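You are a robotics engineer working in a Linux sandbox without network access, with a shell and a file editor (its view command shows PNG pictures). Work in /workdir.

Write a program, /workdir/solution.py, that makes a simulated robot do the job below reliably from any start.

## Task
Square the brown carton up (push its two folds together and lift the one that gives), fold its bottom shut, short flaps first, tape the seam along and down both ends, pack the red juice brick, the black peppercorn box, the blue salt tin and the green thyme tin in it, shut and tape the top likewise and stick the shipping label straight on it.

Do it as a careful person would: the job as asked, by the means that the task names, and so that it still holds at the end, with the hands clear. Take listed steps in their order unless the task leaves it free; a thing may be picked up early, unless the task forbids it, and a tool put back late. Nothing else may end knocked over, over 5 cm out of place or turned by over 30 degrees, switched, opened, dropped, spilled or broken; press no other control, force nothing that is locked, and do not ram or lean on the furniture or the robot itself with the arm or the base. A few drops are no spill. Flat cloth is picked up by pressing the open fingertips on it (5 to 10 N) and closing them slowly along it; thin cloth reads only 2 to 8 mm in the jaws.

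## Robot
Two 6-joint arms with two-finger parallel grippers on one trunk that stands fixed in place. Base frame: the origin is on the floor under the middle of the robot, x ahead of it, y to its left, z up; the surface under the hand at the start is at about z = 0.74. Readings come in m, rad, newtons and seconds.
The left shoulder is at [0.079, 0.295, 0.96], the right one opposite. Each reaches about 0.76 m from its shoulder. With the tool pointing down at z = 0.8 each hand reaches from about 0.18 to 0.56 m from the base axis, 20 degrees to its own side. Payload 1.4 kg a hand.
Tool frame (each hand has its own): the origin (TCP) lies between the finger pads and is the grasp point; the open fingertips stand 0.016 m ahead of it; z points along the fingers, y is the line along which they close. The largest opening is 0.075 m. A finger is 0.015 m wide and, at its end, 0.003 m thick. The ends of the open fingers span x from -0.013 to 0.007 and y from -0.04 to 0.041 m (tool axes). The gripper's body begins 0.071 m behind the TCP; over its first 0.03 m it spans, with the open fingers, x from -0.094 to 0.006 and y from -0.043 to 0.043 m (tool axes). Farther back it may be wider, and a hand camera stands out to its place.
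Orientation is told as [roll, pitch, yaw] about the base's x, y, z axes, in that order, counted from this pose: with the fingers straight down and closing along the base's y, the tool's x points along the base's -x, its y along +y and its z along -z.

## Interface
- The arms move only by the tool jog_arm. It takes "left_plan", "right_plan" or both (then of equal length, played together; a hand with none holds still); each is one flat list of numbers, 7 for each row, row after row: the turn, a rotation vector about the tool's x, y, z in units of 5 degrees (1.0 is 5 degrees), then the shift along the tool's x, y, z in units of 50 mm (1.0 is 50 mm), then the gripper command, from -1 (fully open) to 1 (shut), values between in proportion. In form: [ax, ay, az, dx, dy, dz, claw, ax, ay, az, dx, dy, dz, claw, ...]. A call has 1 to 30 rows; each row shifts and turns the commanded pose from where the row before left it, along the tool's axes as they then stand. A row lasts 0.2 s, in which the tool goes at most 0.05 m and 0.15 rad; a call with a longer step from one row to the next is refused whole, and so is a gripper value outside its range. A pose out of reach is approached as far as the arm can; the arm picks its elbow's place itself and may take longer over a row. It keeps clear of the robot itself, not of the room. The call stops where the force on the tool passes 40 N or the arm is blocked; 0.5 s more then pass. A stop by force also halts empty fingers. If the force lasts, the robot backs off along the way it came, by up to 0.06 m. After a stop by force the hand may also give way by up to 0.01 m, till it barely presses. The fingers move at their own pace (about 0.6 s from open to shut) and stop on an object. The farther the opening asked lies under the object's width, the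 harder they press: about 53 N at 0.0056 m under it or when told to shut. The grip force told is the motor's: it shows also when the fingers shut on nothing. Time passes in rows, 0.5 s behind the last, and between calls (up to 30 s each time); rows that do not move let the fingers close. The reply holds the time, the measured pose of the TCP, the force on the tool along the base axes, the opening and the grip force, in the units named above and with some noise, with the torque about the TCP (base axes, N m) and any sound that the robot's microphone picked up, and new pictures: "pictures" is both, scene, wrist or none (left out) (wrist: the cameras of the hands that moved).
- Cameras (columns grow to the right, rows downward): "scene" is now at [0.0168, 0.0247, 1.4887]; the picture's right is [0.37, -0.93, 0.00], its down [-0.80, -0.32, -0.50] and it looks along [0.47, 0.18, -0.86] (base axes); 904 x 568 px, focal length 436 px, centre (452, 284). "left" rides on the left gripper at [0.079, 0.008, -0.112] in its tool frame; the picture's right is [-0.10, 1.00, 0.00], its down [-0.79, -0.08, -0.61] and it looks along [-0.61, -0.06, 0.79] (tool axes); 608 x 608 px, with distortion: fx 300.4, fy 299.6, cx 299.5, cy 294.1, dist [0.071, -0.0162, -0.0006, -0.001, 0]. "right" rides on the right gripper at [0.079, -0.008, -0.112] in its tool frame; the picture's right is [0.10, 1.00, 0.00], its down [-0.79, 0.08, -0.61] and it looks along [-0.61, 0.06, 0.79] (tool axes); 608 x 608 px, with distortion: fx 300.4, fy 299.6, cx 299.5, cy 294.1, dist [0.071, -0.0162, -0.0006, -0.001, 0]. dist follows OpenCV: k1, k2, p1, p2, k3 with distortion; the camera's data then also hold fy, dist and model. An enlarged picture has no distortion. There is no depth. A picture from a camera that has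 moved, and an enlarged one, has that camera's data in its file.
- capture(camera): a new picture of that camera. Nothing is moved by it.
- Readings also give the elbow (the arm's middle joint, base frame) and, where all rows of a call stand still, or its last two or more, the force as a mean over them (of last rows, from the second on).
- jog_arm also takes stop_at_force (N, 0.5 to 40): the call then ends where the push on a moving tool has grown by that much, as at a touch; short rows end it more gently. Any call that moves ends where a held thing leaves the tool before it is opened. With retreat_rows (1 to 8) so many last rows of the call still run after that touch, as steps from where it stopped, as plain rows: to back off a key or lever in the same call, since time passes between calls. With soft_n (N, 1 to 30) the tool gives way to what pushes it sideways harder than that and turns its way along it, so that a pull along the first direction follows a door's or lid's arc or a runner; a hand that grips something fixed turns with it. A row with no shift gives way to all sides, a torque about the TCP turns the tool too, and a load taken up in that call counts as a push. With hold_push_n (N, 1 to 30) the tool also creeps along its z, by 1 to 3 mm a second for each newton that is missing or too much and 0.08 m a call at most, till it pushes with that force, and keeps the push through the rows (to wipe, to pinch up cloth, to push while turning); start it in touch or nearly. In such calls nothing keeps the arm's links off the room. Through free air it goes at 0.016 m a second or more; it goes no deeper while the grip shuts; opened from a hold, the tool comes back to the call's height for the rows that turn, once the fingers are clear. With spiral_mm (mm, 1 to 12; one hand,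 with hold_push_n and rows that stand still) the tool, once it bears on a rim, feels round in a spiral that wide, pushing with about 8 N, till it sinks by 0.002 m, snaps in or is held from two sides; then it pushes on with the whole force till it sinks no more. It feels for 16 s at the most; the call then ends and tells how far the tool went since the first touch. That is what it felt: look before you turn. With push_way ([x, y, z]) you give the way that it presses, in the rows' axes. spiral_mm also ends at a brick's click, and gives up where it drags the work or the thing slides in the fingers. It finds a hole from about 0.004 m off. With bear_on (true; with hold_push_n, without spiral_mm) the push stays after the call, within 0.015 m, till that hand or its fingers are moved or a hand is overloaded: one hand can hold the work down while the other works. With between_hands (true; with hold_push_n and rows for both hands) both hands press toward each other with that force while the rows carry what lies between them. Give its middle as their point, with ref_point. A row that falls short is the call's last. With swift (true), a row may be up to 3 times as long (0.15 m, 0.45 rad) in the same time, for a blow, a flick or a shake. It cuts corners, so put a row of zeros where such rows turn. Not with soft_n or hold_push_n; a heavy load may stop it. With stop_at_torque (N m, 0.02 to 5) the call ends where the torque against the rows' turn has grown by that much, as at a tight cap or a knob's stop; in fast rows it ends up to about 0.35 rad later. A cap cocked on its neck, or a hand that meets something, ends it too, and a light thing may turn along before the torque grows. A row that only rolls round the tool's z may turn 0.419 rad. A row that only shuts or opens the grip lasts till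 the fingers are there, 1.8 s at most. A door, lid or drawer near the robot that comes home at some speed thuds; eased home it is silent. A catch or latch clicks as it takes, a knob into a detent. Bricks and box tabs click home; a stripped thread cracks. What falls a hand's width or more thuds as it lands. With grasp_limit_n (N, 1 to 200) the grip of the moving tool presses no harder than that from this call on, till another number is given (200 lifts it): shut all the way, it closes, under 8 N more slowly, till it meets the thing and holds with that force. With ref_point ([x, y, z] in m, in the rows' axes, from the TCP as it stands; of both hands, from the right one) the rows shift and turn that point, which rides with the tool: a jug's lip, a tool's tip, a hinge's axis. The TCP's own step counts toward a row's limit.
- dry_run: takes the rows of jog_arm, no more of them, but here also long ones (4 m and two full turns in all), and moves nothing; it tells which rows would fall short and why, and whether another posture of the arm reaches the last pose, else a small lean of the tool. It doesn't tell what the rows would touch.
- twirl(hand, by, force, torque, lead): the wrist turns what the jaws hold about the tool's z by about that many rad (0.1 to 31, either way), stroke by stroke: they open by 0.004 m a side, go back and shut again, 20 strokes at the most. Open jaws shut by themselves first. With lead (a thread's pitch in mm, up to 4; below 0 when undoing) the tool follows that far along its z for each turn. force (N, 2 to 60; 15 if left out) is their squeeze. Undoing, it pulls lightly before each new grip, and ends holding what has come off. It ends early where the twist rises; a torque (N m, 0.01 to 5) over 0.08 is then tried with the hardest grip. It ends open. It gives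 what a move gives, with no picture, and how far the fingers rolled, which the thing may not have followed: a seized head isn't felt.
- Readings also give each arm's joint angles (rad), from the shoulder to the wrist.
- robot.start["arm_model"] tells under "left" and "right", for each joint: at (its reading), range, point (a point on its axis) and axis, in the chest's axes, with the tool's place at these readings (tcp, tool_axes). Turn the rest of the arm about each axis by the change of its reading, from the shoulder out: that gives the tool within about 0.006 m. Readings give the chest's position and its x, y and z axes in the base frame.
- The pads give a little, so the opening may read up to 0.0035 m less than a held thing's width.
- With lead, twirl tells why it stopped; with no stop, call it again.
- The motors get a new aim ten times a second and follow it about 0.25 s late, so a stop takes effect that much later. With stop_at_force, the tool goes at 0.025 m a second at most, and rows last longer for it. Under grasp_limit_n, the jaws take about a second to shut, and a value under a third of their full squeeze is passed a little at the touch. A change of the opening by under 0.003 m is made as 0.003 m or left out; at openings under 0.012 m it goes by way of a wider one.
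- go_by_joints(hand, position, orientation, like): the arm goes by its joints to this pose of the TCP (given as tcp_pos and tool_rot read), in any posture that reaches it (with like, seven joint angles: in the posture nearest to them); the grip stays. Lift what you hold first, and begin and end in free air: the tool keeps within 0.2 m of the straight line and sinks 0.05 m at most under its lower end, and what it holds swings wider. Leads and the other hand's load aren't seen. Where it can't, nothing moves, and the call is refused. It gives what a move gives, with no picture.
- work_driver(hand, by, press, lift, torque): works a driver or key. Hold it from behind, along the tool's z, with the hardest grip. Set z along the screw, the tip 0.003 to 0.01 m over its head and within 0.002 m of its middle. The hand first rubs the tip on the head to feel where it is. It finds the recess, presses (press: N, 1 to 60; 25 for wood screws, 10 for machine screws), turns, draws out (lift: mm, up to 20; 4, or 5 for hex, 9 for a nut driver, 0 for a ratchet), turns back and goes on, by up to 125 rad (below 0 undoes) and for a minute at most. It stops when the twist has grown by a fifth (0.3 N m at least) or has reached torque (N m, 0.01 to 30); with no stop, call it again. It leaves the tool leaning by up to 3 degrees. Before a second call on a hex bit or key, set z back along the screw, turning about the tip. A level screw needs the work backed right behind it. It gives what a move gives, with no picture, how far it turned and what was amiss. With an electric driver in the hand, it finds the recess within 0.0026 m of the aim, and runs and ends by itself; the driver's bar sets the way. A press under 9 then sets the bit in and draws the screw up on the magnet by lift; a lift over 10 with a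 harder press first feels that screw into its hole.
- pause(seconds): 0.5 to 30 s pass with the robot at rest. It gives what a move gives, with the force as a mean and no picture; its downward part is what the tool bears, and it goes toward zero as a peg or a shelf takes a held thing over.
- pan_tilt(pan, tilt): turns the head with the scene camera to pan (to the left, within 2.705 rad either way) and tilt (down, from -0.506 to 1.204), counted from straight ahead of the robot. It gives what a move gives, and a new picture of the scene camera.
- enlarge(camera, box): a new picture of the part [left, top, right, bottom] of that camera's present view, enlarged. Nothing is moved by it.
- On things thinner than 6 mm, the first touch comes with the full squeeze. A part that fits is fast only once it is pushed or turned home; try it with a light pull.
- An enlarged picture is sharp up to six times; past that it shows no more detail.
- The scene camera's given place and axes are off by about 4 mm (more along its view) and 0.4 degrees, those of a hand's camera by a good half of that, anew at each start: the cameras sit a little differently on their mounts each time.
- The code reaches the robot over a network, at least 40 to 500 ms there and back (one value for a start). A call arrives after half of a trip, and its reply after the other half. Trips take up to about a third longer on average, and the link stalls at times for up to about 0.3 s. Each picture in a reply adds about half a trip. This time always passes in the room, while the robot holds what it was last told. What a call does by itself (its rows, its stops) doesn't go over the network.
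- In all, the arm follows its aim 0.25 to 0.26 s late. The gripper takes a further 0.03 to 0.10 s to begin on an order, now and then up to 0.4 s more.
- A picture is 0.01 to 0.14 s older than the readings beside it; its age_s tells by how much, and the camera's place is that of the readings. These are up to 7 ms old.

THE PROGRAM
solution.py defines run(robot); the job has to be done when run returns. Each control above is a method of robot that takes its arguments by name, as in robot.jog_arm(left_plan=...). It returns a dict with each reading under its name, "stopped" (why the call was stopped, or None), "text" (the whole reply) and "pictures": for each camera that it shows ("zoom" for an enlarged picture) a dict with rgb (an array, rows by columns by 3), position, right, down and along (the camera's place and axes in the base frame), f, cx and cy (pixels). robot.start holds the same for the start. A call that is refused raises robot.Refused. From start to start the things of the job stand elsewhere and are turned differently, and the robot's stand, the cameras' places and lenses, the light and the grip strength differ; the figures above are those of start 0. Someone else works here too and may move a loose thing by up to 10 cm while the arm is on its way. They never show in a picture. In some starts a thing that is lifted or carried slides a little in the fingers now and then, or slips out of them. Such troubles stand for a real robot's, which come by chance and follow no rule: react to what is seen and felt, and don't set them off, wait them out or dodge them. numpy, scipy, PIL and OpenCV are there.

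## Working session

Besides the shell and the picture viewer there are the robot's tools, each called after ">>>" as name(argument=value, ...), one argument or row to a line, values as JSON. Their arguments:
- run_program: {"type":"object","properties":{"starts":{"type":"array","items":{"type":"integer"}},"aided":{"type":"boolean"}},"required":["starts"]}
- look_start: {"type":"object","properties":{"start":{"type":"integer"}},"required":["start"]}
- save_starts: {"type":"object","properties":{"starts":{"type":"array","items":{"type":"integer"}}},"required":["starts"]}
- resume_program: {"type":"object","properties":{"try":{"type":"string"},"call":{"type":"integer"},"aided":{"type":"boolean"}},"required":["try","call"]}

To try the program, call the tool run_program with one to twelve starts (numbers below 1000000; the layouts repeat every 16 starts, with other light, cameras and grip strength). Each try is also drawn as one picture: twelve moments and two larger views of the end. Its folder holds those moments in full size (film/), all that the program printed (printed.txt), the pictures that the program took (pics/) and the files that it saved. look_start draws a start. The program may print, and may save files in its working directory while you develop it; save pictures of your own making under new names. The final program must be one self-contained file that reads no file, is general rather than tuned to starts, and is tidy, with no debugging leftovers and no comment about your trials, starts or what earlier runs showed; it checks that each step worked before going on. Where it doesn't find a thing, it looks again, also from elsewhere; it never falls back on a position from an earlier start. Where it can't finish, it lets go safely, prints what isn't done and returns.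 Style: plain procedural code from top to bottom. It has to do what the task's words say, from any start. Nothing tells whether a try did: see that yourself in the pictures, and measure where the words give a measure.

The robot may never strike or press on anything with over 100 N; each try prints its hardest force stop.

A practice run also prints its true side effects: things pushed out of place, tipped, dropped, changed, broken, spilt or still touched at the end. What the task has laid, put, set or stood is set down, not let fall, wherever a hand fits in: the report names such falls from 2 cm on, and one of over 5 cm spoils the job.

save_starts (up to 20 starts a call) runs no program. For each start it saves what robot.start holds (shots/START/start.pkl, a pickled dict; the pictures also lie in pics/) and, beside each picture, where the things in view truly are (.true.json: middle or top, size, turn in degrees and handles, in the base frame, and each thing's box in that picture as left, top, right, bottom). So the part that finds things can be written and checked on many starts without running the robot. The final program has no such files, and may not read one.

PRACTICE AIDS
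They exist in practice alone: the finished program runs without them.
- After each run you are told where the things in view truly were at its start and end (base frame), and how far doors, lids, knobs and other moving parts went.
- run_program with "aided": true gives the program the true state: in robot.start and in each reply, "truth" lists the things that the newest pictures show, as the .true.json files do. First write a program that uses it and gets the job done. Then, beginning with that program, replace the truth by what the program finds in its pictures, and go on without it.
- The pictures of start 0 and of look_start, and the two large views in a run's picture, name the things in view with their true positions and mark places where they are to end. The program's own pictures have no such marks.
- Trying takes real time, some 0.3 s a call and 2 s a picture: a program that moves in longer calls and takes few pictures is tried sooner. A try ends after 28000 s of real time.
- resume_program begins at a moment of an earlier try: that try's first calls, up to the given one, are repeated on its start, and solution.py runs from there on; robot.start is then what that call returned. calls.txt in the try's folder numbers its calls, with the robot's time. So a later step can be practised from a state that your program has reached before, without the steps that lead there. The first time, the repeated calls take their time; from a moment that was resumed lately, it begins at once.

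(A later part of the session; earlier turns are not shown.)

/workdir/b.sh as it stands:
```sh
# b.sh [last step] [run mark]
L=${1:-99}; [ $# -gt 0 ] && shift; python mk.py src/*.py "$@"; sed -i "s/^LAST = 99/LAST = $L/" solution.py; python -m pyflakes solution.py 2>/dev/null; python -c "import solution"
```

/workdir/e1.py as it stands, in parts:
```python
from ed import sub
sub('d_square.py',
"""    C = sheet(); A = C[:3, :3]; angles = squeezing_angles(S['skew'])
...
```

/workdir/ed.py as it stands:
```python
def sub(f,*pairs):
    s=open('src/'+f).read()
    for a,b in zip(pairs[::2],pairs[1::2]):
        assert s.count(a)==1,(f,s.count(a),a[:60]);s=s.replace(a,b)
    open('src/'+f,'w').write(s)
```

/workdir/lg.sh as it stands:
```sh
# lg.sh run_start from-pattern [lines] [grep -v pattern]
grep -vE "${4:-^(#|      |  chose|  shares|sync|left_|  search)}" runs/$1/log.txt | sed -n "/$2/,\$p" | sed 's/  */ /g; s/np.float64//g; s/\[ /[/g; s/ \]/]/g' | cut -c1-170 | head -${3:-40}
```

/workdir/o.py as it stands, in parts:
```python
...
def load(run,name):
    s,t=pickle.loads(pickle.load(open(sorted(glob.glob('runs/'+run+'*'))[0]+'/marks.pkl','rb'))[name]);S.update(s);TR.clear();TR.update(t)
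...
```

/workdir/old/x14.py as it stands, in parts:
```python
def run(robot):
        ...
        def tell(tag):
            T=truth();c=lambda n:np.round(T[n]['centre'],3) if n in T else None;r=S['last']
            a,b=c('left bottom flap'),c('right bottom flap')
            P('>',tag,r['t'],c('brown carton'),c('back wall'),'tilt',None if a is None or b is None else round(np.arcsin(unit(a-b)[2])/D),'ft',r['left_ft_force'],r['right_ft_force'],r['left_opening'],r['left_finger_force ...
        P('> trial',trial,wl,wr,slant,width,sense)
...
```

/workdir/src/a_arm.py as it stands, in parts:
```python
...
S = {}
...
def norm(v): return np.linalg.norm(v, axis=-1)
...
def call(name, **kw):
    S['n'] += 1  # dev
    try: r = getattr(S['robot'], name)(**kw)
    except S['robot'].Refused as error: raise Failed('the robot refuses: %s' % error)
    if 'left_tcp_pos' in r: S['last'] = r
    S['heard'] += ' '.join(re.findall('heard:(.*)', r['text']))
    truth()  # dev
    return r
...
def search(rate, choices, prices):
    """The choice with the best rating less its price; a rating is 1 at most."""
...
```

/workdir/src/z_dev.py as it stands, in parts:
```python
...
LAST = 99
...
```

>>> run_program(
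  starts=[22,16,26,20],
  aided=true,
)

```text
start 22: the program crashed; ended at 158 s after 108 calls; force stops 0; side effects: none; picture: runs/089_start22/film.png
truly, at the start (base frame, m): red juice brick middle [0.398, 0.269, 0.758], turned 2.0 degrees; brown carton inside top [0.458, 0.1, 0.818], turned -90.0 degrees; black peppercorn box middle [0.41, 0.37, 0.755], turned 0.0 degrees; blue salt tin middle [0.594, 0.443, 0.76], turned -133.0 degrees; green thyme tin middle [0.488, 0.39, 0.759], turned -179.0 degrees; shipping label middle [0.65, 0.3, 0.815], turned -90.0 degrees; brown carton back bottom flap middle [0.414, -0.05, 0.751], turned to 0.0 degrees (shut 90.0, open 0.0); brown carton right bottom flap middle [0.418, -0.08, 0.744], turned to -0.0 degrees (shut 90.0, open 0.0); brown carton front bottom flap middle [0.414, 0.1, 0.742], turned to 0.0 degrees (shut 90.0, open 0.0); brown carton left bottom flap middle [0.418, 0.13, 0.748], turned to 0.0 degrees (shut 90.0, open 0.0); brown carton back wall middle [0.505, -0.05, 0.751], turned to 178.0 degrees (shut 90.0, open 0.0); brown carton left wall middle [0.505, 0.13, 0.748], turned to 2.0 degrees (shut 90.0, open 0.0); brown carton back top flap middle [0.596, -0.05, 0.751], turned to 0.0 degrees (shut 90.0, open 0.0); brown carton front top flap middle [0.596, 0.1, 0.742], turned to 0.0 degrees (shut 90.0, open 0.0); brown carton left top flap middle [0.592, 0.13, 0.748], turned to 0.0 degrees (shut 90.0, open 0.0); red tape gun middle [0.554, -0.281, 0.769], turned 10.0 degrees
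truly, at the end (base frame, m): brown carton middle [0.505, 0.1, 0.742], turned -90.0 degrees; red juice brick middle [0.398, 0.269, 0.758], turned 2.0 degrees; brown carton inside top [0.458, 0.1, 0.819], turned -90.0 degrees; black peppercorn box middle [0.41, 0.37, 0.755], turned 0.0 degrees; blue salt tin middle [0.594, 0.443, 0.76], turned -133.0 degrees; green thyme tin middle [0.488, 0.39, 0.759], turned -179.0 degrees; shipping label middle [0.65, 0.3, 0.815], turned -90.0 degrees; purple shallot pot middle [0.4, -0.47, 0.76], turned 90.0 degrees; red tape gun middle [0.507, -0.281, 0.769], turned -110.0 degrees; blue thyme pot middle [0.475, -0.47, 0.76], turned 90.0 degrees; green chives pot middle [0.4, -0.545, 0.76], turned 90.0 degrees
truly, parts that move: brown carton back bottom flap turns from 90 (shut) to 0 (open) degrees: 0 at the start, 0 to 0 on the way, 0 at the end; brown carton right bottom flap turns from 90 (shut) to 0 (open) degrees: -0 at the start, -0 to -0 on the way, -0 at the end; brown carton front bottom flap turns from 90 (shut) to 0 (open) degrees: 0 at the start, 0 to 0 on the way, 0 at the end; brown carton left bottom flap turns from 90 (shut) to 0 (open) degrees: 0 at the start, 0 to 0 on the way, 0 at the end; brown carton back wall turns from 90 (shut) to 0 (open) degrees: 178 at the start, 178 to 178 on the way, 178 at the end; brown carton left wall turns from 90 (shut) to 0 (open) degrees: 2 at the start, 2 to 2 on the way, 2 at the end; brown carton back top flap turns from 90 (shut) to 0 (open) degrees: 0 at the start, 0 to 0 on the way, 0 at the end; brown carton front top flap turns from 90 (shut) to 0 (open) degrees: 0 at the start, 0 to 0 on the way, 0 at the end
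Traceback (most recent call last):
  File "solution.py", line 1281, in run
    trouble = attempt(step)
  File "solution.py", line 654, in attempt
    try: step(*arguments, **named)
         ~~~~^^^^^^^^^^^^^^^^^^^^^
  File "solution.py", line 820, in square_up
    S['raised'], S['over'] = False, 138; measure(); persist(open_carton, squared, 4)
                                         ~~~~~~~^^
  File "solution.py", line 633, in measure
    for K, *shape in guesses * (share < 0.7):
                     ~~~~~~~~^~~~~~~~~~~~~~~
TypeError: can't multiply sequence by non-int of type 'numpy.bool'

start 16: the program crashed; ended at 172 s after 109 calls; force stops 0; side effects: none; picture: runs/089_start16/film.png
truly, at the start (base frame, m): brown carton middle [0.449, -0.025, 0.742], turned -124.0 degrees; red juice brick middle [0.367, 0.168, 0.758], turned -97.0 degrees; brown carton inside top [0.41, 0.001, 0.818], turned -124.0 degrees; black peppercorn box middle [0.488, 0.368, 0.755], turned 29.0 degrees; blue salt tin middle [0.378, 0.344, 0.76], turned 135.0 degrees; green thyme tin middle [0.45, 0.18, 0.759], turned -50.0 degrees; shipping label middle [0.592, 0.208, 0.815], turned -95.0 degrees; brown carton back bottom flap middle [0.289, -0.098, 0.751], turned to 0.0 degrees (shut 90.0, open 0.0); brown carton right bottom flap middle [0.276, -0.125, 0.744], turned to -0.0 degrees (shut 90.0, open 0.0); brown carton front bottom flap middle [0.373, 0.026, 0.742], turned to 0.0 degrees (shut 90.0, open 0.0); brown carton left bottom flap middle [0.394, 0.049, 0.748], turned to 0.0 degrees (shut 90.0, open 0.0); brown carton back wall middle [0.365, -0.149, 0.751], turned to 178.0 degrees (shut 90.0, open 0.0); brown carton left wall middle [0.466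, 0.0, 0.748], turned to 2.0 degrees (shut 90.0, open 0.0); brown carton back top flap middle [0.441, -0.2, 0.751], turned to 0.0 degrees (shut 90.0, open 0.0); brown carton front top flap middle [0.525, -0.076, 0.742], turned to 0.0 degrees (shut 90.0, open 0.0); brown carton left top flap middle [0.538, -0.049, 0.748], turned to 0.0 degrees (shut 90.0, open 0.0)
truly, at the end (base frame, m): brown carton middle [0.449, -0.025, 0.742], turned -125.0 degrees; red juice brick middle [0.367, 0.168, 0.758], turned -97.0 degrees; brown carton inside top [0.41, 0.002, 0.818], turned -125.0 degrees; black peppercorn box middle [0.488, 0.368, 0.755], turned 29.0 degrees; blue salt tin middle [0.378, 0.344, 0.76], turned 135.0 degrees; green thyme tin middle [0.45, 0.18, 0.759], turned -50.0 degrees; shipping label middle [0.592, 0.208, 0.815], turned -95.0 degrees; red tape gun middle [0.256, -0.482, 0.769], turned 27.0 degrees; purple shallot pot middle [0.3, -0.57, 0.76], turned 90.0 degrees; blue thyme pot middle [0.375, -0.57, 0.76], turned 90.0 degrees
truly, parts that move: brown carton back bottom flap turns from 90 (shut) to 0 (open) degrees: 0 at the start, 0 to 0 on the way, 0 at the end; brown carton right bottom flap turns from 90 (shut) to 0 (open) degrees: -0 at the start, -0 to -0 on the way, -0 at the end; brown carton front bottom flap turns from 90 (shut) to 0 (open) degrees: 0 at the start, 0 to 0 on the way, 0 at the end; brown carton left bottom flap turns from 90 (shut) to 0 (open) degrees: 0 at the start, 0 to 0 on the way, 0 at the end; brown carton back wall turns from 90 (shut) to 0 (open) degrees: 178 at the start, 178 to 178 on the way, 178 at the end; brown carton left wall turns from 90 (shut) to 0 (open) degrees: 2 at the start, 2 to 2 on the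 way, 2 at the end; brown carton back top flap turns from 90 (shut) to 0 (open) degrees: 0 at the start, 0 to 0 on the way, -0 at the end; brown carton front top flap turns from 90 (shut) to 0 (open) degrees: 0 at the start, 0 to 0 on the way, 0 at the end
Traceback (most recent call last):
  File "solution.py", line 1281, in run
    trouble = attempt(step)
  File "solution.py", line 654, in attempt
    try: step(*arguments, **named)
         ~~~~^^^^^^^^^^^^^^^^^^^^^
  File "solution.py", line 820, in square_up
    S['raised'], S['over'] = False, 138; measure(); persist(open_carton, squared, 4)
                                         ~~~~~~~^^
  File "solution.py", line 633, in measure
    for K, *shape in guesses * (share < 0.7):
                     ~~~~~~~~^~~~~~~~~~~~~~~
TypeError: can't multiply sequence by non-int of type 'numpy.bool'

start 26: the program crashed; ended at 165 s after 113 calls; force stops 0; side effects: none; picture: runs/089_start26/film.png
truly, at the start (base frame, m): brown carton middle [0.355, 0.0, 0.742], turned -90.0 degrees; red juice brick middle [0.311, 0.171, 0.758], turned 97.0 degrees; brown carton inside top [0.308, 0.0, 0.818], turned -90.0 degrees; black peppercorn box middle [0.47, 0.322, 0.755], turned 13.0 degrees; blue salt tin middle [0.259, 0.268, 0.76], turned -166.0 degrees; green thyme tin middle [0.357, 0.312, 0.759], turned 159.0 degrees; shipping label middle [0.5, 0.2, 0.815], turned -90.0 degrees; brown carton left bottom flap middle [0.268, 0.03, 0.748], turned to 0.0 degrees (shut 90.0, open 0.0); brown carton front bottom flap middle [0.264, 0.0, 0.742], turned to 0.0 degrees (shut 90.0, open 0.0); brown carton left wall middle [0.355, 0.03, 0.748], turned to 2.0 degrees (shut 90.0, open 0.0); brown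 carton back bottom flap middle [0.264, -0.15, 0.751], turned to 0.0 degrees (shut 90.0, open 0.0); brown carton back wall middle [0.355, -0.15, 0.751], turned to 178.0 degrees (shut 90.0, open 0.0); brown carton left top flap middle [0.442, 0.03, 0.748], turned to 0.0 degrees (shut 90.0, open 0.0); brown carton front top flap middle [0.446, 0.0, 0.742], turned to 0.0 degrees (shut 90.0, open 0.0); brown carton back top flap middle [0.446, -0.15, 0.751], turned to 0.0 degrees (shut 90.0, open 0.0); label feeder middle [0.526, 0.2, 0.777], turned -90.0 degrees
truly, at the end (base frame, m): brown carton middle [0.355, 0.0, 0.742], turned -90.0 degrees; red juice brick middle [0.311, 0.171, 0.758], turned 97.0 degrees; brown carton inside top [0.308, 0.0, 0.818], turned -90.0 degrees; black peppercorn box middle [0.47, 0.322, 0.755], turned 13.0 degrees; blue salt tin middle [0.259, 0.268, 0.76], turned -166.0 degrees; green thyme tin middle [0.357, 0.312, 0.759], turned 159.0 degrees; shipping label middle [0.5, 0.2, 0.815], turned -90.0 degrees; red tape gun middle [0.204, -0.477, 0.769], turned 18.0 degrees; blue thyme pot middle [0.325, -0.57, 0.76], turned 90.0 degrees; label feeder middle [0.526, 0.2, 0.777], turned -90.0 degrees; purple shallot pot middle [0.25, -0.57, 0.76], turned 90.0 degrees; black vinegar pot middle [0.4, -0.57, 0.76], turned 90.0 degrees
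truly, parts that move: brown carton left bottom flap turns from 90 (shut) to 0 (open) degrees: 0 at the start, 0 to 0 on the way, 0 at the end; brown carton front bottom flap turns from 90 (shut) to 0 (open) degrees: 0 at the start, 0 to 0 on the way, 0 at the end; brown carton left wall turns from 90 (shut) to 0 (open) degrees: 2 at the start, 2 to 2 on the way, 2 at the end; brown carton back bottom flap turns from 90 (shut) to 0 (open) degrees: 0 at the start, 0 to 0 on the way, 0 at the end; brown carton back wall turns from 90 (shut) to 0 (open) degrees: 178 at the start, 178 to 178 on the way, 178 at the end; brown carton left top flap turns from 90 (shut) to 0 (open) degrees: 0 at the start, 0 to 0 on the way, 0 at the end; brown carton front top flap turns from 90 (shut) to 0 (open) degrees: 0 at the start, 0 to 0 on the way, 0 at the end; brown carton back top flap turns from 90 (shut) to 0 (open) degrees: 0 at the start, 0 to 0 on the way, 0 at the end
Traceback (most recent call last):
  File "solution.py", line 1281, in run
    trouble = attempt(step)
  File "solution.py", line 654, in attempt
    try: step(*arguments, **named)
         ~~~~^^^^^^^^^^^^^^^^^^^^^
  File "solution.py", line 820, in square_up
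    S['raised'], S['over'] = False, 138; measure(); persist(open_carton, squared, 4)
                                         ~~~~~~~^^
  File "solution.py", line 633, in measure
    for K, *shape in guesses * (share < 0.7):
                     ~~~~~~~~^~~~~~~~~~~~~~~
TypeError: can't multiply sequence by non-int of type 'numpy.bool'

start 20: the program crashed; ended at 145 s after 108 calls; force stops 0; side effects: none; picture: runs/089_start20/film.png
truly, at the start (base frame, m): brown carton middle [0.459, 0.059, 0.742], turned -111.0 degrees; red juice brick middle [0.337, 0.388, 0.758], turned 155.0 degrees; brown carton inside top [0.415, 0.075, 0.818], turned -111.0 degrees; black peppercorn box middle [0.408, 0.307, 0.755], turned 179.0 degrees; blue salt tin middle [0.515, 0.23, 0.76], turned -92.0 degrees; green thyme tin middle [0.543, 0.374, 0.759], turned 81.0 degrees; shipping label middle [0.619, 0.225, 0.815], turned -108.0 degrees; brown carton back bottom flap middle [0.32, -0.049, 0.751], turned to 0.0 degrees (shut 90.0, open 0.0); brown carton back wall middle [0.406, -0.081, 0.751], turned to 178.0 degrees (shut 90.0, open 0.0); brown carton front bottom flap middle [0.374, 0.091, 0.742], turned to 0.0 degrees (shut 90.0, open 0.0); brown carton left bottom flap middle [0.389, 0.118, 0.748], turned to 0.0 degrees (shut 90.0, open 0.0); brown carton left wall middle [0.47, 0.087, 0.748], turned to 2.0 degrees (shut 90.0, open 0.0); brown carton back top flap middle [0.491, -0.114, 0.751], turned to 0.0 degrees (shut 90.0, open 0.0); brown carton front top flap middle [0.545, 0.026, 0.742], turned to 0.0 degrees (shut 90.0, open 0.0); brown carton left top flap middle [0.552, 0.055, 0.748], turned to 0.0 degrees (shut 90.0, open 0.0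); red tape gun middle [0.481, -0.293, 0.769], turned 13.0 degrees
truly, at the end (base frame, m): brown carton middle [0.459, 0.059, 0.742], turned -111.0 degrees; red juice brick middle [0.337, 0.388, 0.758], turned 155.0 degrees; brown carton inside top [0.415, 0.076, 0.818], turned -111.0 degrees; black peppercorn box middle [0.408, 0.307, 0.755], turned 179.0 degrees; blue salt tin middle [0.515, 0.23, 0.76], turned -92.0 degrees; green thyme tin middle [0.543, 0.374, 0.759], turned 81.0 degrees; shipping label middle [0.619, 0.225, 0.815], turned -108.0 degrees; red tape gun middle [0.309, -0.433, 0.769], turned 40.0 degrees; purple shallot pot middle [0.35, -0.52, 0.76], turned 90.0 degrees; blue thyme pot middle [0.425, -0.52, 0.76], turned 90.0 degrees; green chives pot middle [0.35, -0.595, 0.76], turned 90.0 degrees
truly, parts that move: brown carton back bottom flap turns from 90 (shut) to 0 (open) degrees: 0 at the start, 0 to 0 on the way, 0 at the end; brown carton back wall turns from 90 (shut) to 0 (open) degrees: 178 at the start, 178 to 178 on the way, 178 at the end; brown carton front bottom flap turns from 90 (shut) to 0 (open) degrees: 0 at the start, 0 to 0 on the way, 0 at the end; brown carton left bottom flap turns from 90 (shut) to 0 (open) degrees: 0 at the start, 0 to 0 on the way, 0 at the end; brown carton left wall turns from 90 (shut) to 0 (open) degrees: 2 at the start, 2 to 2 on the way, 2 at the end; brown carton back top flap turns from 90 (shut) to 0 (open) degrees: 0 at the start, 0 to 0 on the way, -0 at the end; brown carton front top flap turns from 90 (shut) to 0 (open) degrees: 0 at the start, 0 to 0 on the way, 0 at the end; brown carton left top flap turns from 90 (shut) to 0 (open) degrees: 0 at the start, 0 to 0 on the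 way, 0 at the end
Traceback (most recent call last):
  File "solution.py", line 1281, in run
    trouble = attempt(step)
  File "solution.py", line 654, in attempt
    try: step(*arguments, **named)
         ~~~~^^^^^^^^^^^^^^^^^^^^^
  File "solution.py", line 820, in square_up
    S['raised'], S['over'] = False, 138; measure(); persist(open_carton, squared, 4)
                                         ~~~~~~~^^
  File "solution.py", line 633, in measure
    for K, *shape in guesses * (share < 0.7):
                     ~~~~~~~~^~~~~~~~~~~~~~~
TypeError: can't multiply sequence by non-int of type 'numpy.bool'
```

```bash
cd /workdir && python - <<'E'
from ed import sub
sub('d_square.py',"in guesses * (share < 0.7):","in guesses if share < 0.7 else []:")
E
cat mock.py | cut -c1-260; cat mk.py | cut -c1-200
```

```text
import sys,pickle,json,numpy as np,os,copy
src=open('solution.py').read();G={'__name__':'sol'};exec(src,G)
from scipy.spatial.transform import Rotation as Rot
s=int(sys.argv[1])
class Mock:
    class Refused(Exception): pass
    def __init__(self):
        self.start=pickle.load(open(f'shots/{s}/start.pkl','rb'));T={}
        f=f'runs/007_start{s}/truth.pkl'
        if os.path.exists(f):
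            for l in pickle.load(open(f,'rb')):
                for t in (l if isinstance(l,list) else l['truth']): T[t['name']]=t
        for c in ['scene','left','right']:
            for t in json.load(open(f'shots/{s}/pics/000_{c}.true.json'))['things']: T[t['name']]=t
        l=T['shipping label'];a=np.radians(l['yaw']+90);T.setdefault('red tape gun',dict(name='red tape gun',centre=list(G['rz'](a)@[-0.096,-0.581,-0.046]+l['centre']),yaw=l['yaw']+100,tilt=0,size=[.3,.12,.058]))
        self.start['truth']=list(T.values());self.start['stopped']=None;self.start['text']=''
        for p in self.start['pictures'].values():
            for k in ('position','right','down','along'): p[k]=np.array(p[k])
        self.r=dict(self.start);self.worst=1
    def jog_arm(self,**kw):
        r=dict(self.r)
        for h in ('left','right'):
            if h+'_plan' in kw:
                rows=np.reshape(kw[h+'_plan'],(-1,7));p=np.array(r[h+'_tcp_pos']);R=Rot.from_euler('xyz',r[h+'_tool_rot']).as_matrix()@G['DOWN']
                assert np.linalg.norm(rows[:,:3],axis=1).max()*5*np.pi/180<=0.15 and np.linalg.norm(rows[:,3:6],axis=1).max()<=1,rows
                for w in rows: p=p+R@w[3:6]*0.05;R=R@G['expm'](w[:3]*5*np.pi/180)
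                r[h+'_tcp_pos']=p;r[h+'_tool_rot']=Rot.from_matrix(R@G['DOWN']).as_euler('xyz');r[h+'_opening']=(1-rows[-1,6])*0.0375
        r['t']+=0.2*len(rows)+0.7;self.r=r;return r
    def __getattr__(self,n):
        def f(**kw):
            r=dict(self.r);r['pictures']=dict(self.start['pictures'],zoom=self.start['pictures']['scene']);return r
        return f
G['fit_outline']=lambda pics,shape,x,*a,**k:(x,1,None,None)
G['felt']=lambda *a,**k:np.zeros(3);G['joints']=lambda h:G['S']['aim'][h] if 'aim' in G['S'] else G['ideal_joints'](h,G['reading'](h))[0]
if os.environ.get('NOFAIL','1')=='1':
    import re as _re;exec(_re.sub(r'(?m)^( +)if (?!r\[).*: raise Failed.*$',r'\1pass',src),G);G['fit_outline']=lambda pics,shape,x,*a,**k:(x,1,None,None);G['felt']=lambda *a,**k:np.zeros(3);G['joints']=lambda h:G['S']['aim'][h] if 'aim' in G['S'] else G['ideal
if os.environ.get('PATCH'): exec(os.environ['PATCH'],G)
G['run'](Mock())
import sys,pickle,base64,zlib,glob
files=[a for a in sys.argv[1:] if a.endswith('.py')];rest=[a for a in sys.argv[1:] if not a.endswith('.py')]
src=''.join(open(f).read() for f in files)
if rest:
    d=glob.glob('runs/'+rest[0]+'*')[0];m=pickle.load(open(d+'/marks.pkl','rb'))[rest[1]]
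    src+='\nSTATE=%r\n'%((rest[1],base64.b64encode(zlib.compress(m))),);print(d,'call',pickle.loads(m)[0]['n'])
open('solution.py','w').write(src)
```

```bash
cd /workdir && python - <<'E'
import glob,pickle
for f in sorted(glob.glob('runs/08[3-9]*/marks.pkl')): print(f[5:-10],list(pickle.load(open(f,'rb')))[-1:],end='; ')
E
echo; cat src/g_tape.py src/i_label.py
```

```text
083_start0 ['surveyed']; 083_start1 ['surveyed']; 083_start12 ['surveyed']; 083_start13 ['surveyed']; 083_start14 ['surveyed']; 083_start2 ['surveyed']; 083_start3 ['surveyed']; 083_start4 ['surveyed']; 083_start6 ['surveyed']; 083_start7 ['surveyed']; 083_start8 ['surveyed']; 084_start16 ['surveyed']; 084_start19 ['surveyed']; 084_start20 ['surveyed']; 084_start23 ['surveyed']; 084_start31 ['surveyed']; 085_start16 ['cleared']; 085_start19 ['cleared']; 085_start20 ['cleared']; 085_start23 ['surveyed']; 085_start31 ['cleared']; 086_start16 ['s2']; 086_start17 ['s3']; 086_start19 ['s2']; 086_start20 ['s2']; 086_start22 ['s3']; 086_start23 ['opened']; 086_start26 ['s2']; 086_start31 ['opened']; 087_start16 ['s2']; 087_start17 ['s4']; 087_start19 ['s4']; 087_start22 ['s2']; 087_start23 ['s4']; 087_start26 ['s2']; 088_start16 ['opened']; 088_start22 ['s5']; 088_start23 ['s2']; 088_start26 ['opened']; 089_start16 ['s2']; 089_start20 ['s2']; 089_start22 ['s2']; 089_start26 ['s2']; 
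# ---- taping
END = LENGTH / 2 + BOARD
def seam(K):
    """The frame on the middle of the upper seam: x along it toward the robot, z up."""
    return frame(rz(heading(-np.sign(K[0, 0]) * K[:3, 0])), K[:3, 3] + (HEIGHT / 2 + BOARD) * Z)
def gun_pose(p, tilt):
    """The hand's pose in the seam's frame, with the gun's roller at this place and its handle tilted forward."""
    R = ry(tilt * D) @ np.column_stack([-Z, -X, Y])
    return frame(R, p - R @ ROLLER) @ (S['grip'] if S['held']['right'] is not None else GRIPS[0])
def roller(H): return at(inv(H) @ pose('right') @ inv(S['grip']), ROLLER)
def press_roller(H, p, tilt, force, hold):
    """Bring the roller to this place with this force, while the left hand holds the carton against it; gives the force still wanting."""
    F = H[:3, :3] @ force; point = at(inv(S['grip']), ROLLER); aims = {'right': bear('right', H @ gun_pose(p, tilt), F, point)}
    if hold is not None: aims['left'] = bear('left', hold, -0.8 * F * V(1, 1, 0) - 16 * Z)
    r = play(aims, 0.05)
    P('  roller', np.round(roller(H), 3), np.round(p, 3), round(tilt), np.round(force, 1), np.round(H[:3, :3].T @ felt('right', point), 1), 'L', np.round(at(inv(H), tip('left')), 3), re.findall('heard.*', r['text'])); show()  # dev
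def wanting(H, error):
    """The force that moves the roller by this much."""
    J = H[:3, :3].T @ jacobian('right', joints('right'), at(inv(S['grip']), ROLLER))[:3]
    return np.linalg.solve(J / STIFF @ J.T, error)
def roll(H, into, step, goal, tilt, hold):
    """Roll along a face of the carton in steps, keeping to the seam's line, till the roller has come as far as goal."""
    start = roller(H); way = unit(step); force = 6 * into + V(0.7, 0, 2) * way; free = 1 - np.abs(into)
    for _ in range(30):
        left = goal - dot(roller(H), way)
        if left < 0.003: return
        p = roller(H) * V(1, 0, 1) + way * min(left, norm(step)); press_roller(H, p, tilt(p), force, hold)
        if dot(roller(H) - start, into) > 0.02: raise Failed('the roller has run off the carton')
        force = 6 * into + free * np.clip(force + V(0.6, 0.4, 0.6) * wanting(H, free * (p - roller(H))), V(-3, -2, -5), V(3, 2, 5))
    raise Failed('the roller is stuck')
def hover(H, p, tilt, hold, near):
    """Bring the roller to this place through the air."""
    force = 0 * Z
    for _ in range(5):
        press_roller(H, p, tilt, force, hold)
        if (np.abs(p - roller(H)) < near).all(): return force
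        force = force + 0.8 * wanting(H, p - roller(H))
    return force
def taping_ways(K, flaps):
    """The right hand's way with the gun, and the left hand's holds on the near end and on the far end of the seam."""
    H = seam(K); carton = panels(K, S['skew'], turned(flaps, upper_end(K), dict.fromkeys(range(4), 90 * D))); held = S['held']['right']; r = END + 0.012
    way = [gun_pose(V(x, 0, z), tilt) for x, z, tilt in ((-r - 0.035, -0.047, 3), (-r, 0.022, 3), (0.06 - r, 0.012, 3), (0, 0.012, 20), (r, 0.012, 52), (r, -0.055, 52), (r, -0.055, 25), (r + 0.03, 0.045, 25))]
    if held is None: carry('right', inv(GRIPS[0]), GUN_BALLS)
    rated = [pick('right', H, ways(lambda: way), 0.012, width=0.022, skip=['carton', 'arm'])]; Q = ik('right', H @ np.array(way))[0]
    for other, rise, places, sides, towards in ((Q[:3], 0.07, (0.07, 0.08, 0.06), [0], [180]), (Q[4:7], 0.035, (-0.04, -0.07, -0.01, 0.02), (0, -0.018, -0.036), range(60, 241, 30))):
        options = ways(lambda x, y, lean, toward, camera: [tool(lean, toward, camera, x, y, z) for z in (rise, 0)], places, sides, (20, 12), towards, (180, 0))
        rated.append(pick('left', H, options, 0.015, width=0.06, touch=['carton'], other=other, carton=carton))
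    S['held']['right'] = held
    return rated
def hold_long_flaps(H, hold):
    """Catch both long flaps with the left hand's open fingers, and press them shut."""
    K = S['K']; end = upper_end(K); first = np.clip(S['flaps'][end, [0, 2]].min(), 35 * D, 70 * D)
    on_both = lambda angle, width, more=0: shifted(hold, ((WIDTH - width) / 2 / np.tan(angle) + more) * Z)
    travel('left', on_both(first, 0.075, 0.035), 0.075); servo('left', on_both(first, 0.075, 0.022))
    for a, width, force in ((first, 0.075, 2), ((first + 70 * D) / 2, 0.064, 6), (72 * D, 0.05, 10), (90 * D, 0.044, 16)):
        push('left', on_both(a, width), -force * Z, widths={'left': width})
        loc(H, round(a / D))  # dev
    if at(inv(H), tip('left'))[2] > 0.008: raise Failed('the long flaps do not shut')
    set_carton(K, S['skew'], turned(S['flaps'], end, dict.fromkeys(range(4), 90 * D)))
def lift_off(hand, T, away=0.06 * Z): push(hand, T, 0 * Z, 0.1); go(hand, shifted(T, away))
def tape():
    """Roll the gun up the far wall, along the seam and down the near wall, and cut the tape."""
    H = seam(S['K']); A = H[:3, :3]; _, ((_, hold), _), ((above, far_hold), _) = best(*taping_ways(S['K'], S['flaps']))
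    hold_long_flaps(H, hold); p = V(-END - 0.012, 0, -0.047); upright = lambda p: 3; S['heard'] = ''
    travel('right', H @ gun_pose(p - 0.035 * X, 3), speed=0.15); servo('right', H @ gun_pose(p - 0.012 * X, 3))
    press_roller(H, p, 3, 6 * X, hold); roll(H, X, 0.008 * Z, -0.014, upright, hold); far = roller(H)[0]; near = far + 2 * END + 0.022
    press_roller(H, roller(H), 3, 0.5 * X + 1.5 * Z, hold); hover(H, V(far, 0, 0.022), 3, hold, V(0.02, 0.02, 0.005))
    force = hover(H, V(far + 0.022, 0, 0.02), 3, hold, V(0.005, 0.006, 0.01)); press_roller(H, V(far + 0.022, 0, 0.011), 3, force * X - 6 * Z, hold)
    if roller(H)[2] < -0.003: raise Failed('the roller has missed the top')
    roll(H, -Z, 0.014 * X, far + 0.06, upright, hold); press_roller(H, roller(H), 3, -8 * Z, None); lift_off('left', hold, A @ V(0.02, 0, 0.06)); park('left')
    roll(H, -Z, 0.014 * X, near - 0.028, lambda p: np.interp(p[0], (-0.04, END - 0.02), (3, 52)), None); top = roller(H)[2]
    hold = far_hold; travel('left', above, 0.05); go('left', hold); push('left', hold, -16 * Z)
    hover(H, V(near, 0, top), 52, hold, V(0.004, 0.01, 0.01)); hover(H, V(near, 0, top - 0.026), 52, hold, V(0.008, 0.005, 0.005))
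    press_roller(H, V(near - 0.004, 0, top - 0.026), 52, -6 * X, hold); roll(H, -X, -0.009 * Z, 0.063 - top, lambda p: 52, hold); p = roller(H)
    P(S['heard'])  # dev
    whole = 'snap' not in S['heard'] and S['heard'].count('rip') >= 8; S['heard'] = ''
    for tilt in (44, 36, 29, 22):
        press_roller(H, p, tilt, -4 * X, hold)
        if 'snap' in S['heard']: break
    press_roller(H, p + 0.03 * X, tilt, 0 * X, hold); go('right', H @ gun_pose(p + V(0.03, 0, 0.1), tilt)); lift_off('left', hold)
    if not whole: raise Failed('the tape has not run from end to end')
def tape_seam():
    """Take the gun from its place, tape the upper seam, and put the gun back."""
    end = upper_end(S['K']); S['taped'] = False
    def run_tape():
        locate('gun'); take_gun(GRIPS[0]); tape(); S['taped'] = True; park('left'); put_back('right')
    persist(run_tape, lambda: measure(1, long_flaps(end, 8)) and S['taped'] and S['flaps'][end, [0, 2]].min() > 78 * D)
# ---- the label
def label_grip(lean, camera, x=0.0, z=0.0):
    """A pose in the label's frame with the jaws on its near end."""
    return tool(lean, 0, camera, 0.016 - LABEL[0] / 2 + x, 0, z)
def label_spot():
    """The frame that the label is to have on the left half of the top."""
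    return seam(S['K']) @ frame(rz(np.pi), -0.032 * Y)
def label_ways(camera):
    """The left hand's ways to peel the label off and to lay it down, far end first."""
    free = LABEL[0] - 0.016; peel = (-0.045, 0), (0, 0), (-0.005, 0.03), (-0.03, 0.09)
    lay = [(free - np.sqrt(free ** 2 - min(z, 0.05) ** 2), z) for z in (0.075, 0.05, 0.035, 0.02, 0.006)] + [(-0.04, 0.015)]
    yield pick('left', S['at']['label'], ways(lambda lean: [label_grip(lean, camera, *p) for p in peel], (70, 65, 60, 52)), 0.01, width=0.03, touch=['label'])
    yield pick('left', label_spot(), ways(lambda lean: [label_grip(lean, camera, *p) for p in lay], (62, 56, 50)), 0.006, width=0, touch=['carton'])
def dabs(*places):
    """The right hand's poses over and on these places of the label."""
    options = ways(lambda lean, toward, camera: [tool(lean, toward, camera, x, y, z) for x, y in places for z in (0.025, 0)], (12, 5), (90, 45, 0, 135), range(0, 360, 45))
    return best(pick('right', label_spot(), options, 0.015, width=0.03, touch=['carton']))[0][0].reshape(-1, 2, 4, 4)
def lay_label():
    """Peel the label off its feeder, lay it on the carton, and hold it there while the fingers let go."""
    locate('label'); S['things']['label'].pop()
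    ((near, grip, *lift), _), ((above, *lay, off), _) = best(*label_ways(search(lambda camera: (r for _, r in label_ways(camera)), (90, -90), (0, 0.01))[0]))
    travel('left', near, 0.03); servo('left', near); was = S['at']['label']
    if not check('label', [close_up(was[:3, 3], 0.1)], 0.012, 0.5) or norm((S['at']['label'] - was)[:3, 3]) > 0.006: raise Failed('the label is not where it was')
    S['things']['label'].pop(); go('left', grip, speed=0.05); servo('left', grip, limit=5); jaws('left', 0); go('left', *lift, speed=0.06)
    lab('lifted')  # dev
    if opening('left') < 0.0002: raise Failed('the label is not in the hand')
    carry('left', np.eye(4), np.array([(x, 0, z, 0.03) for x in (-0.015, 0.015) for z in (0.04, 0.07)])); travel('left', above, speed=0.15); carry('left', None, None); servo('left', above)
    lab('above')  # dev
    go('left', *lay, speed=0.04); servo('left', lay[-1], limit=5); (over, hold), = dabs((0.035, 0))
    lab('laid')  # dev
    travel('right', over, 0.03); servo('right', shifted(hold, 0.012 * Z)); push('right', hold, -6 * Z)
    play({'left': bear('left', shifted(lay[-1], 0.004 * Z))}, widths={'left': 0.014}); go('left', off, speed=0.04); park('left'); lift_off('right', hold, 0.03 * Z)
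    lab('free')  # dev
def label_lies():
    """Look whether the label lies straight on the top."""
    measure(); goal = label_spot(); T, share = refine([close_up(goal[:3, 3], 0.14)], 'white', KINDS['label'][3], goal, 0.02)
    P('  label lies', round(share, 2), np.round(at(inv(goal), T[:3, 3]), 3), round(heading((inv(goal) @ T)[:3, 0]) / D, 1))  # dev
    return share > 0.5 and norm((T - goal)[:3, 0]) < 10 * D
def stick_label():
    persist(lay_label, label_lies); spots = dabs(*[(x, y) for x in (0.035, 0, -0.035) for y in (0.015, -0.015)]); travel('right', spots[0][0], 0.03)
    for over, on in spots: go('right', over); push('right', on, -5 * Z); push('right', over, 0 * Z)
    lab('dabbed')  # dev
    if not label_lies(): raise Failed('the label does not lie straight')
def lab(tag):  # dev
    T = label_spot(); t = truth().get('shipping label')
    P('   label', tag, t and (np.round(at(inv(T), t['centre']), 3), round(t['yaw'] + 90 - heading(T[:3, 0]) / D), t['tilt'], t['foot_top_z']), 'tip', np.round(at(inv(T), tip('left')), 3), np.round(felt('left'), 1), opening('left'))
```

```bash
cd /workdir && cat > mock.py <<'E'
# mock.py run mark [last]: run the job from a mark with a perfect robot and no pictures
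import sys,pickle,glob,re,time,numpy as np
from scipy.spatial.transform import Rotation as Rot
src=''.join(open(f).read() for f in sorted(glob.glob('src/*.py')))
src=re.sub(r"(?m)^( +)if (?!min\(r\[1\]).*: raise Failed\(.*$",r'\1pass',src)
G={'__name__':'sol'};exec(compile(src,'sol','exec'),G);S=G['S'];open('/tmp/mock_src.py','w').write(src)
s,t=pickle.loads(pickle.load(open(glob.glob('runs/'+sys.argv[1]+'*')[0]+'/marks.pkl','rb'))[sys.argv[2]]);S.update(s);G['TR'].update(t)
V=len(sys.argv)>4;T0=[time.time()]
def P(*a):
    l=' '.join(map(str,a))
    if l.startswith('  chose'):
        m=re.search(r'\] (\S+) \{',l)
        if float(m[1])>0.004 and not V: return
    elif not re.match('BEGIN|TROUBLE|FAILED|UNREACH|DONE|  (opening|gun spot|move|tip|spot|item)',l): return
    print(l.replace('np.float64','')[:170]+(' [%.0fs]'%(time.time()-T0[0]) if l[0] in 'BD' else ''),flush=True)
class Mock:
    class Refused(Exception): pass
    def __getattr__(self,n):
        def f(**kw):
            for h in ('left','right'):
                if h+'_plan' in kw:
                    rows=np.reshape(kw[h+'_plan'],(-1,7));assert np.linalg.norm(rows[:,:3],axis=1).max()*5*np.pi/180<=0.15 and np.linalg.norm(rows[:,3:6],axis=1).max()<=1,rows
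            return dict(S['last'],t=S['last']['t']+1)
        return f
S['last']={'t':0,'text':'','stopped':None,'left_tcp_pos':0,'left_opening':0.003,'right_opening':0.003};S['robot']=Mock()
G['TRUE']={h:S['aim'][h] for h in S['aim']}
def bear(hand,T,force=0,point=0): return list(G['ik'](hand,np.reshape(T,(-1,4,4)))[0])
def measure(skew=1,flaps=1,hands=G['HANDS']):
    G['park'](*hands);S.pop('before',None);return True
def roll(H,into,step,goal,tilt,hold):
    p=G['roller'](H);w=G['unit'](step);p=p+w*(goal-p@w);G['press_roller'](H,p,tilt(p),0*w,hold);S['heard']+='rip'*9
nop=lambda *a,**k:True
G.update(P=P,joints=lambda h:S['aim'][h],bear=bear,measure=measure,roll=roll,**dict.fromkeys('locate check watch look close_up loc show gun lab mark label_lies report versus turn_head'.split(),nop),begin=nop,restore=lambda:S['step'],LAST=int(sys.argv[3]) if len(sys.argv)>3 else 99)
G['opening']=lambda h:0.02
G['run'](S['robot'])
E
python mock.py 089_start22 s2
```

```text
BEGIN squaring the carton up 107 0 [0s]
  opening spot [0.5   0.095] 16 0.13
  chose right [1, 0, 114, 48] -1.0277 {'reach': ((-0.28), 11, [0.7, 1.0, 0.8, 1.0, 0.3, 2.3])}
BEGIN standing it bottom up 190 83 [5s]
  chose left [1, 90, 0, -1] -1.0501 {'reach': ((-0.5), 0, [-1.1, 1.5, 2.2, -2.0, 1.4, 1.5]), 'table': ((-0.043), 1), 'plate': ((-0.022), 0), 'carton': ((-0.006), 8)}
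  chose right [1, 75, 0, 1] -0.0433 {'table': ((-0.043), 1), 'plate': ((-0.042), 0), 'carton': ((-0.002), 4)}
  chose right [-1, 90, 0, 1] -1.009 {'reach': ((-0.09), 10, [0.9, 0.5, 1.0, 1.6, 0.1, -0.3]), 'table': ((-0.08), 1), 'plate': ((-0.046), 0)}
  chose right [-1, 45, 0.05, -1] -1.1085 {'reach': ((-1.08), 5, [1.1, 1.2, 0.2, 2.2, -0.9, -1.0]), 'carton': ((-0.015), 7)}
  chose left [-1, 45, 0.05, -1] -1.0973 {'reach': ((-0.97), 6, [-0.5, 1.1, 0.2, 1.8, -0.3, -1.5]), 'carton': ((-0.016), 7)}
  chose right [1, 90, 0, -1] -1.0637 {'reach': ((-0.64), 0, [0.9, 1.2, 2.5, -2.2, -0.6, 0.1]), 'table': ((-0.08), 1), 'plate': ((0.003), 0), 'carton': ((-0.01), 8)}
  move left [ 0.415 -0.025  0.868] 162 0.59
BEGIN folding the bottom 202 95 [11s]
  chose left [-60, -0.04, -90, -15] -1.0511 {'reach': ((-0.51), 5, [-0.4, 1.1, 0.9, 2.0, -1.1, -1.7]), 'carton': ((-0.039), 4)}
  chose left [60, 0.04, 90, -15] -1.0628 {'reach': ((-0.63), 0, [-0.3, 1.3, 0.2, 1.7, -1.1, -1.5]), 'carton': ((-0.031), 6)}
  chose left [(55, 55), 15, 0, -90] -0.0006 {'arm': ((-0.001), 7)}
  chose right [-60, 0, -90] -0.0078 {'reach': ((0.06), 1, [1.0, 0.1, 2.2, 0.5, -1.0, -2.0]), 'carton': ((-0.008), 5)}
BEGIN taping the bottom 286 179 [13s]
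BEGIN turning the carton over 341 234 [13s]
  tip ((0.43000000000000005), 0, (0.0)) 0.8151951847640597
  chose right [1, 45, 0, 1] 0.0006 {'reach': ((0.11), 6, [1.0, 0.8, 0.7, 1.4, -0.6, -0.9]), 'carton': ((0.001), 4)}
  chose left [1, 90, 0, -1] -1.0592 {'reach': ((-0.52), 5, [-1.1, 0.9, 0.7, 2.1, 0.9, -1.5])}
  chose left [-1, 45, 0, 1] -1.0132 {'reach': ((-0.13), 2, [-1.1, -0.1, 2.4, 0.5, 0.7, 2.2]), 'carton': ((0.004), 2)}
  chose right [-1, 45, 0, -1] -0.0017 {'carton': ((-0.002), 4)}
  chose left [-1, 90, 0, 1] -1.1556 {'reach': ((-1.56), 6, [-1.0, 1.3, 0.2, 2.0, 0.6, -1.7]), 'table': ((-0.041), 1), 'plate': ((-0.053), 2), 'carton': ((-0.015), 5)}
  chose right [-1, 90, 0, 1] -1.0688 {'reach': ((-0.69), 3, [1.1, 1.2, 2.7, -2.2, -0.7, 1.3]), 'table': ((-0.041), 0), 'plate': ((-0.052), 2), 'carton': ((0.004), 8)}
  move right [ 0.43  -0.025  0.795] 157 0.9
BEGIN packing 374 267 [29s]
BEGIN folding the top 509 402 [33s]
  chose left [-60, -0.04, -90, -15] -1.0347 {'reach': ((-0.35), 5, [-0.4, 1.2, 0.9, 1.9, -1.1, -1.7]), 'carton': ((-0.029), 6)}
  chose left [60, 0.04, 90, -15] -1.0439 {'reach': ((-0.44), 0, [-0.3, 1.4, 0.2, 1.5, -1.1, -1.6]), 'carton': ((-0.032), 8)}
  chose left [(55, 55), 15, 0, -90] 0.0009 {'arm': ((0.001), 7)}
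  chose right [-60, 0.04, -90] 0.003 {'reach': ((0.07), 5, [1.1, 0.9, 1.5, 1.5, -1.0, -1.7]), 'carton': ((0.003), 1)}
BEGIN taping the top 593 486 [34s]
BEGIN sticking the label on 648 541 [35s]
BEGIN putting the gun back 690 583 [35s]
DONE [35s]
```

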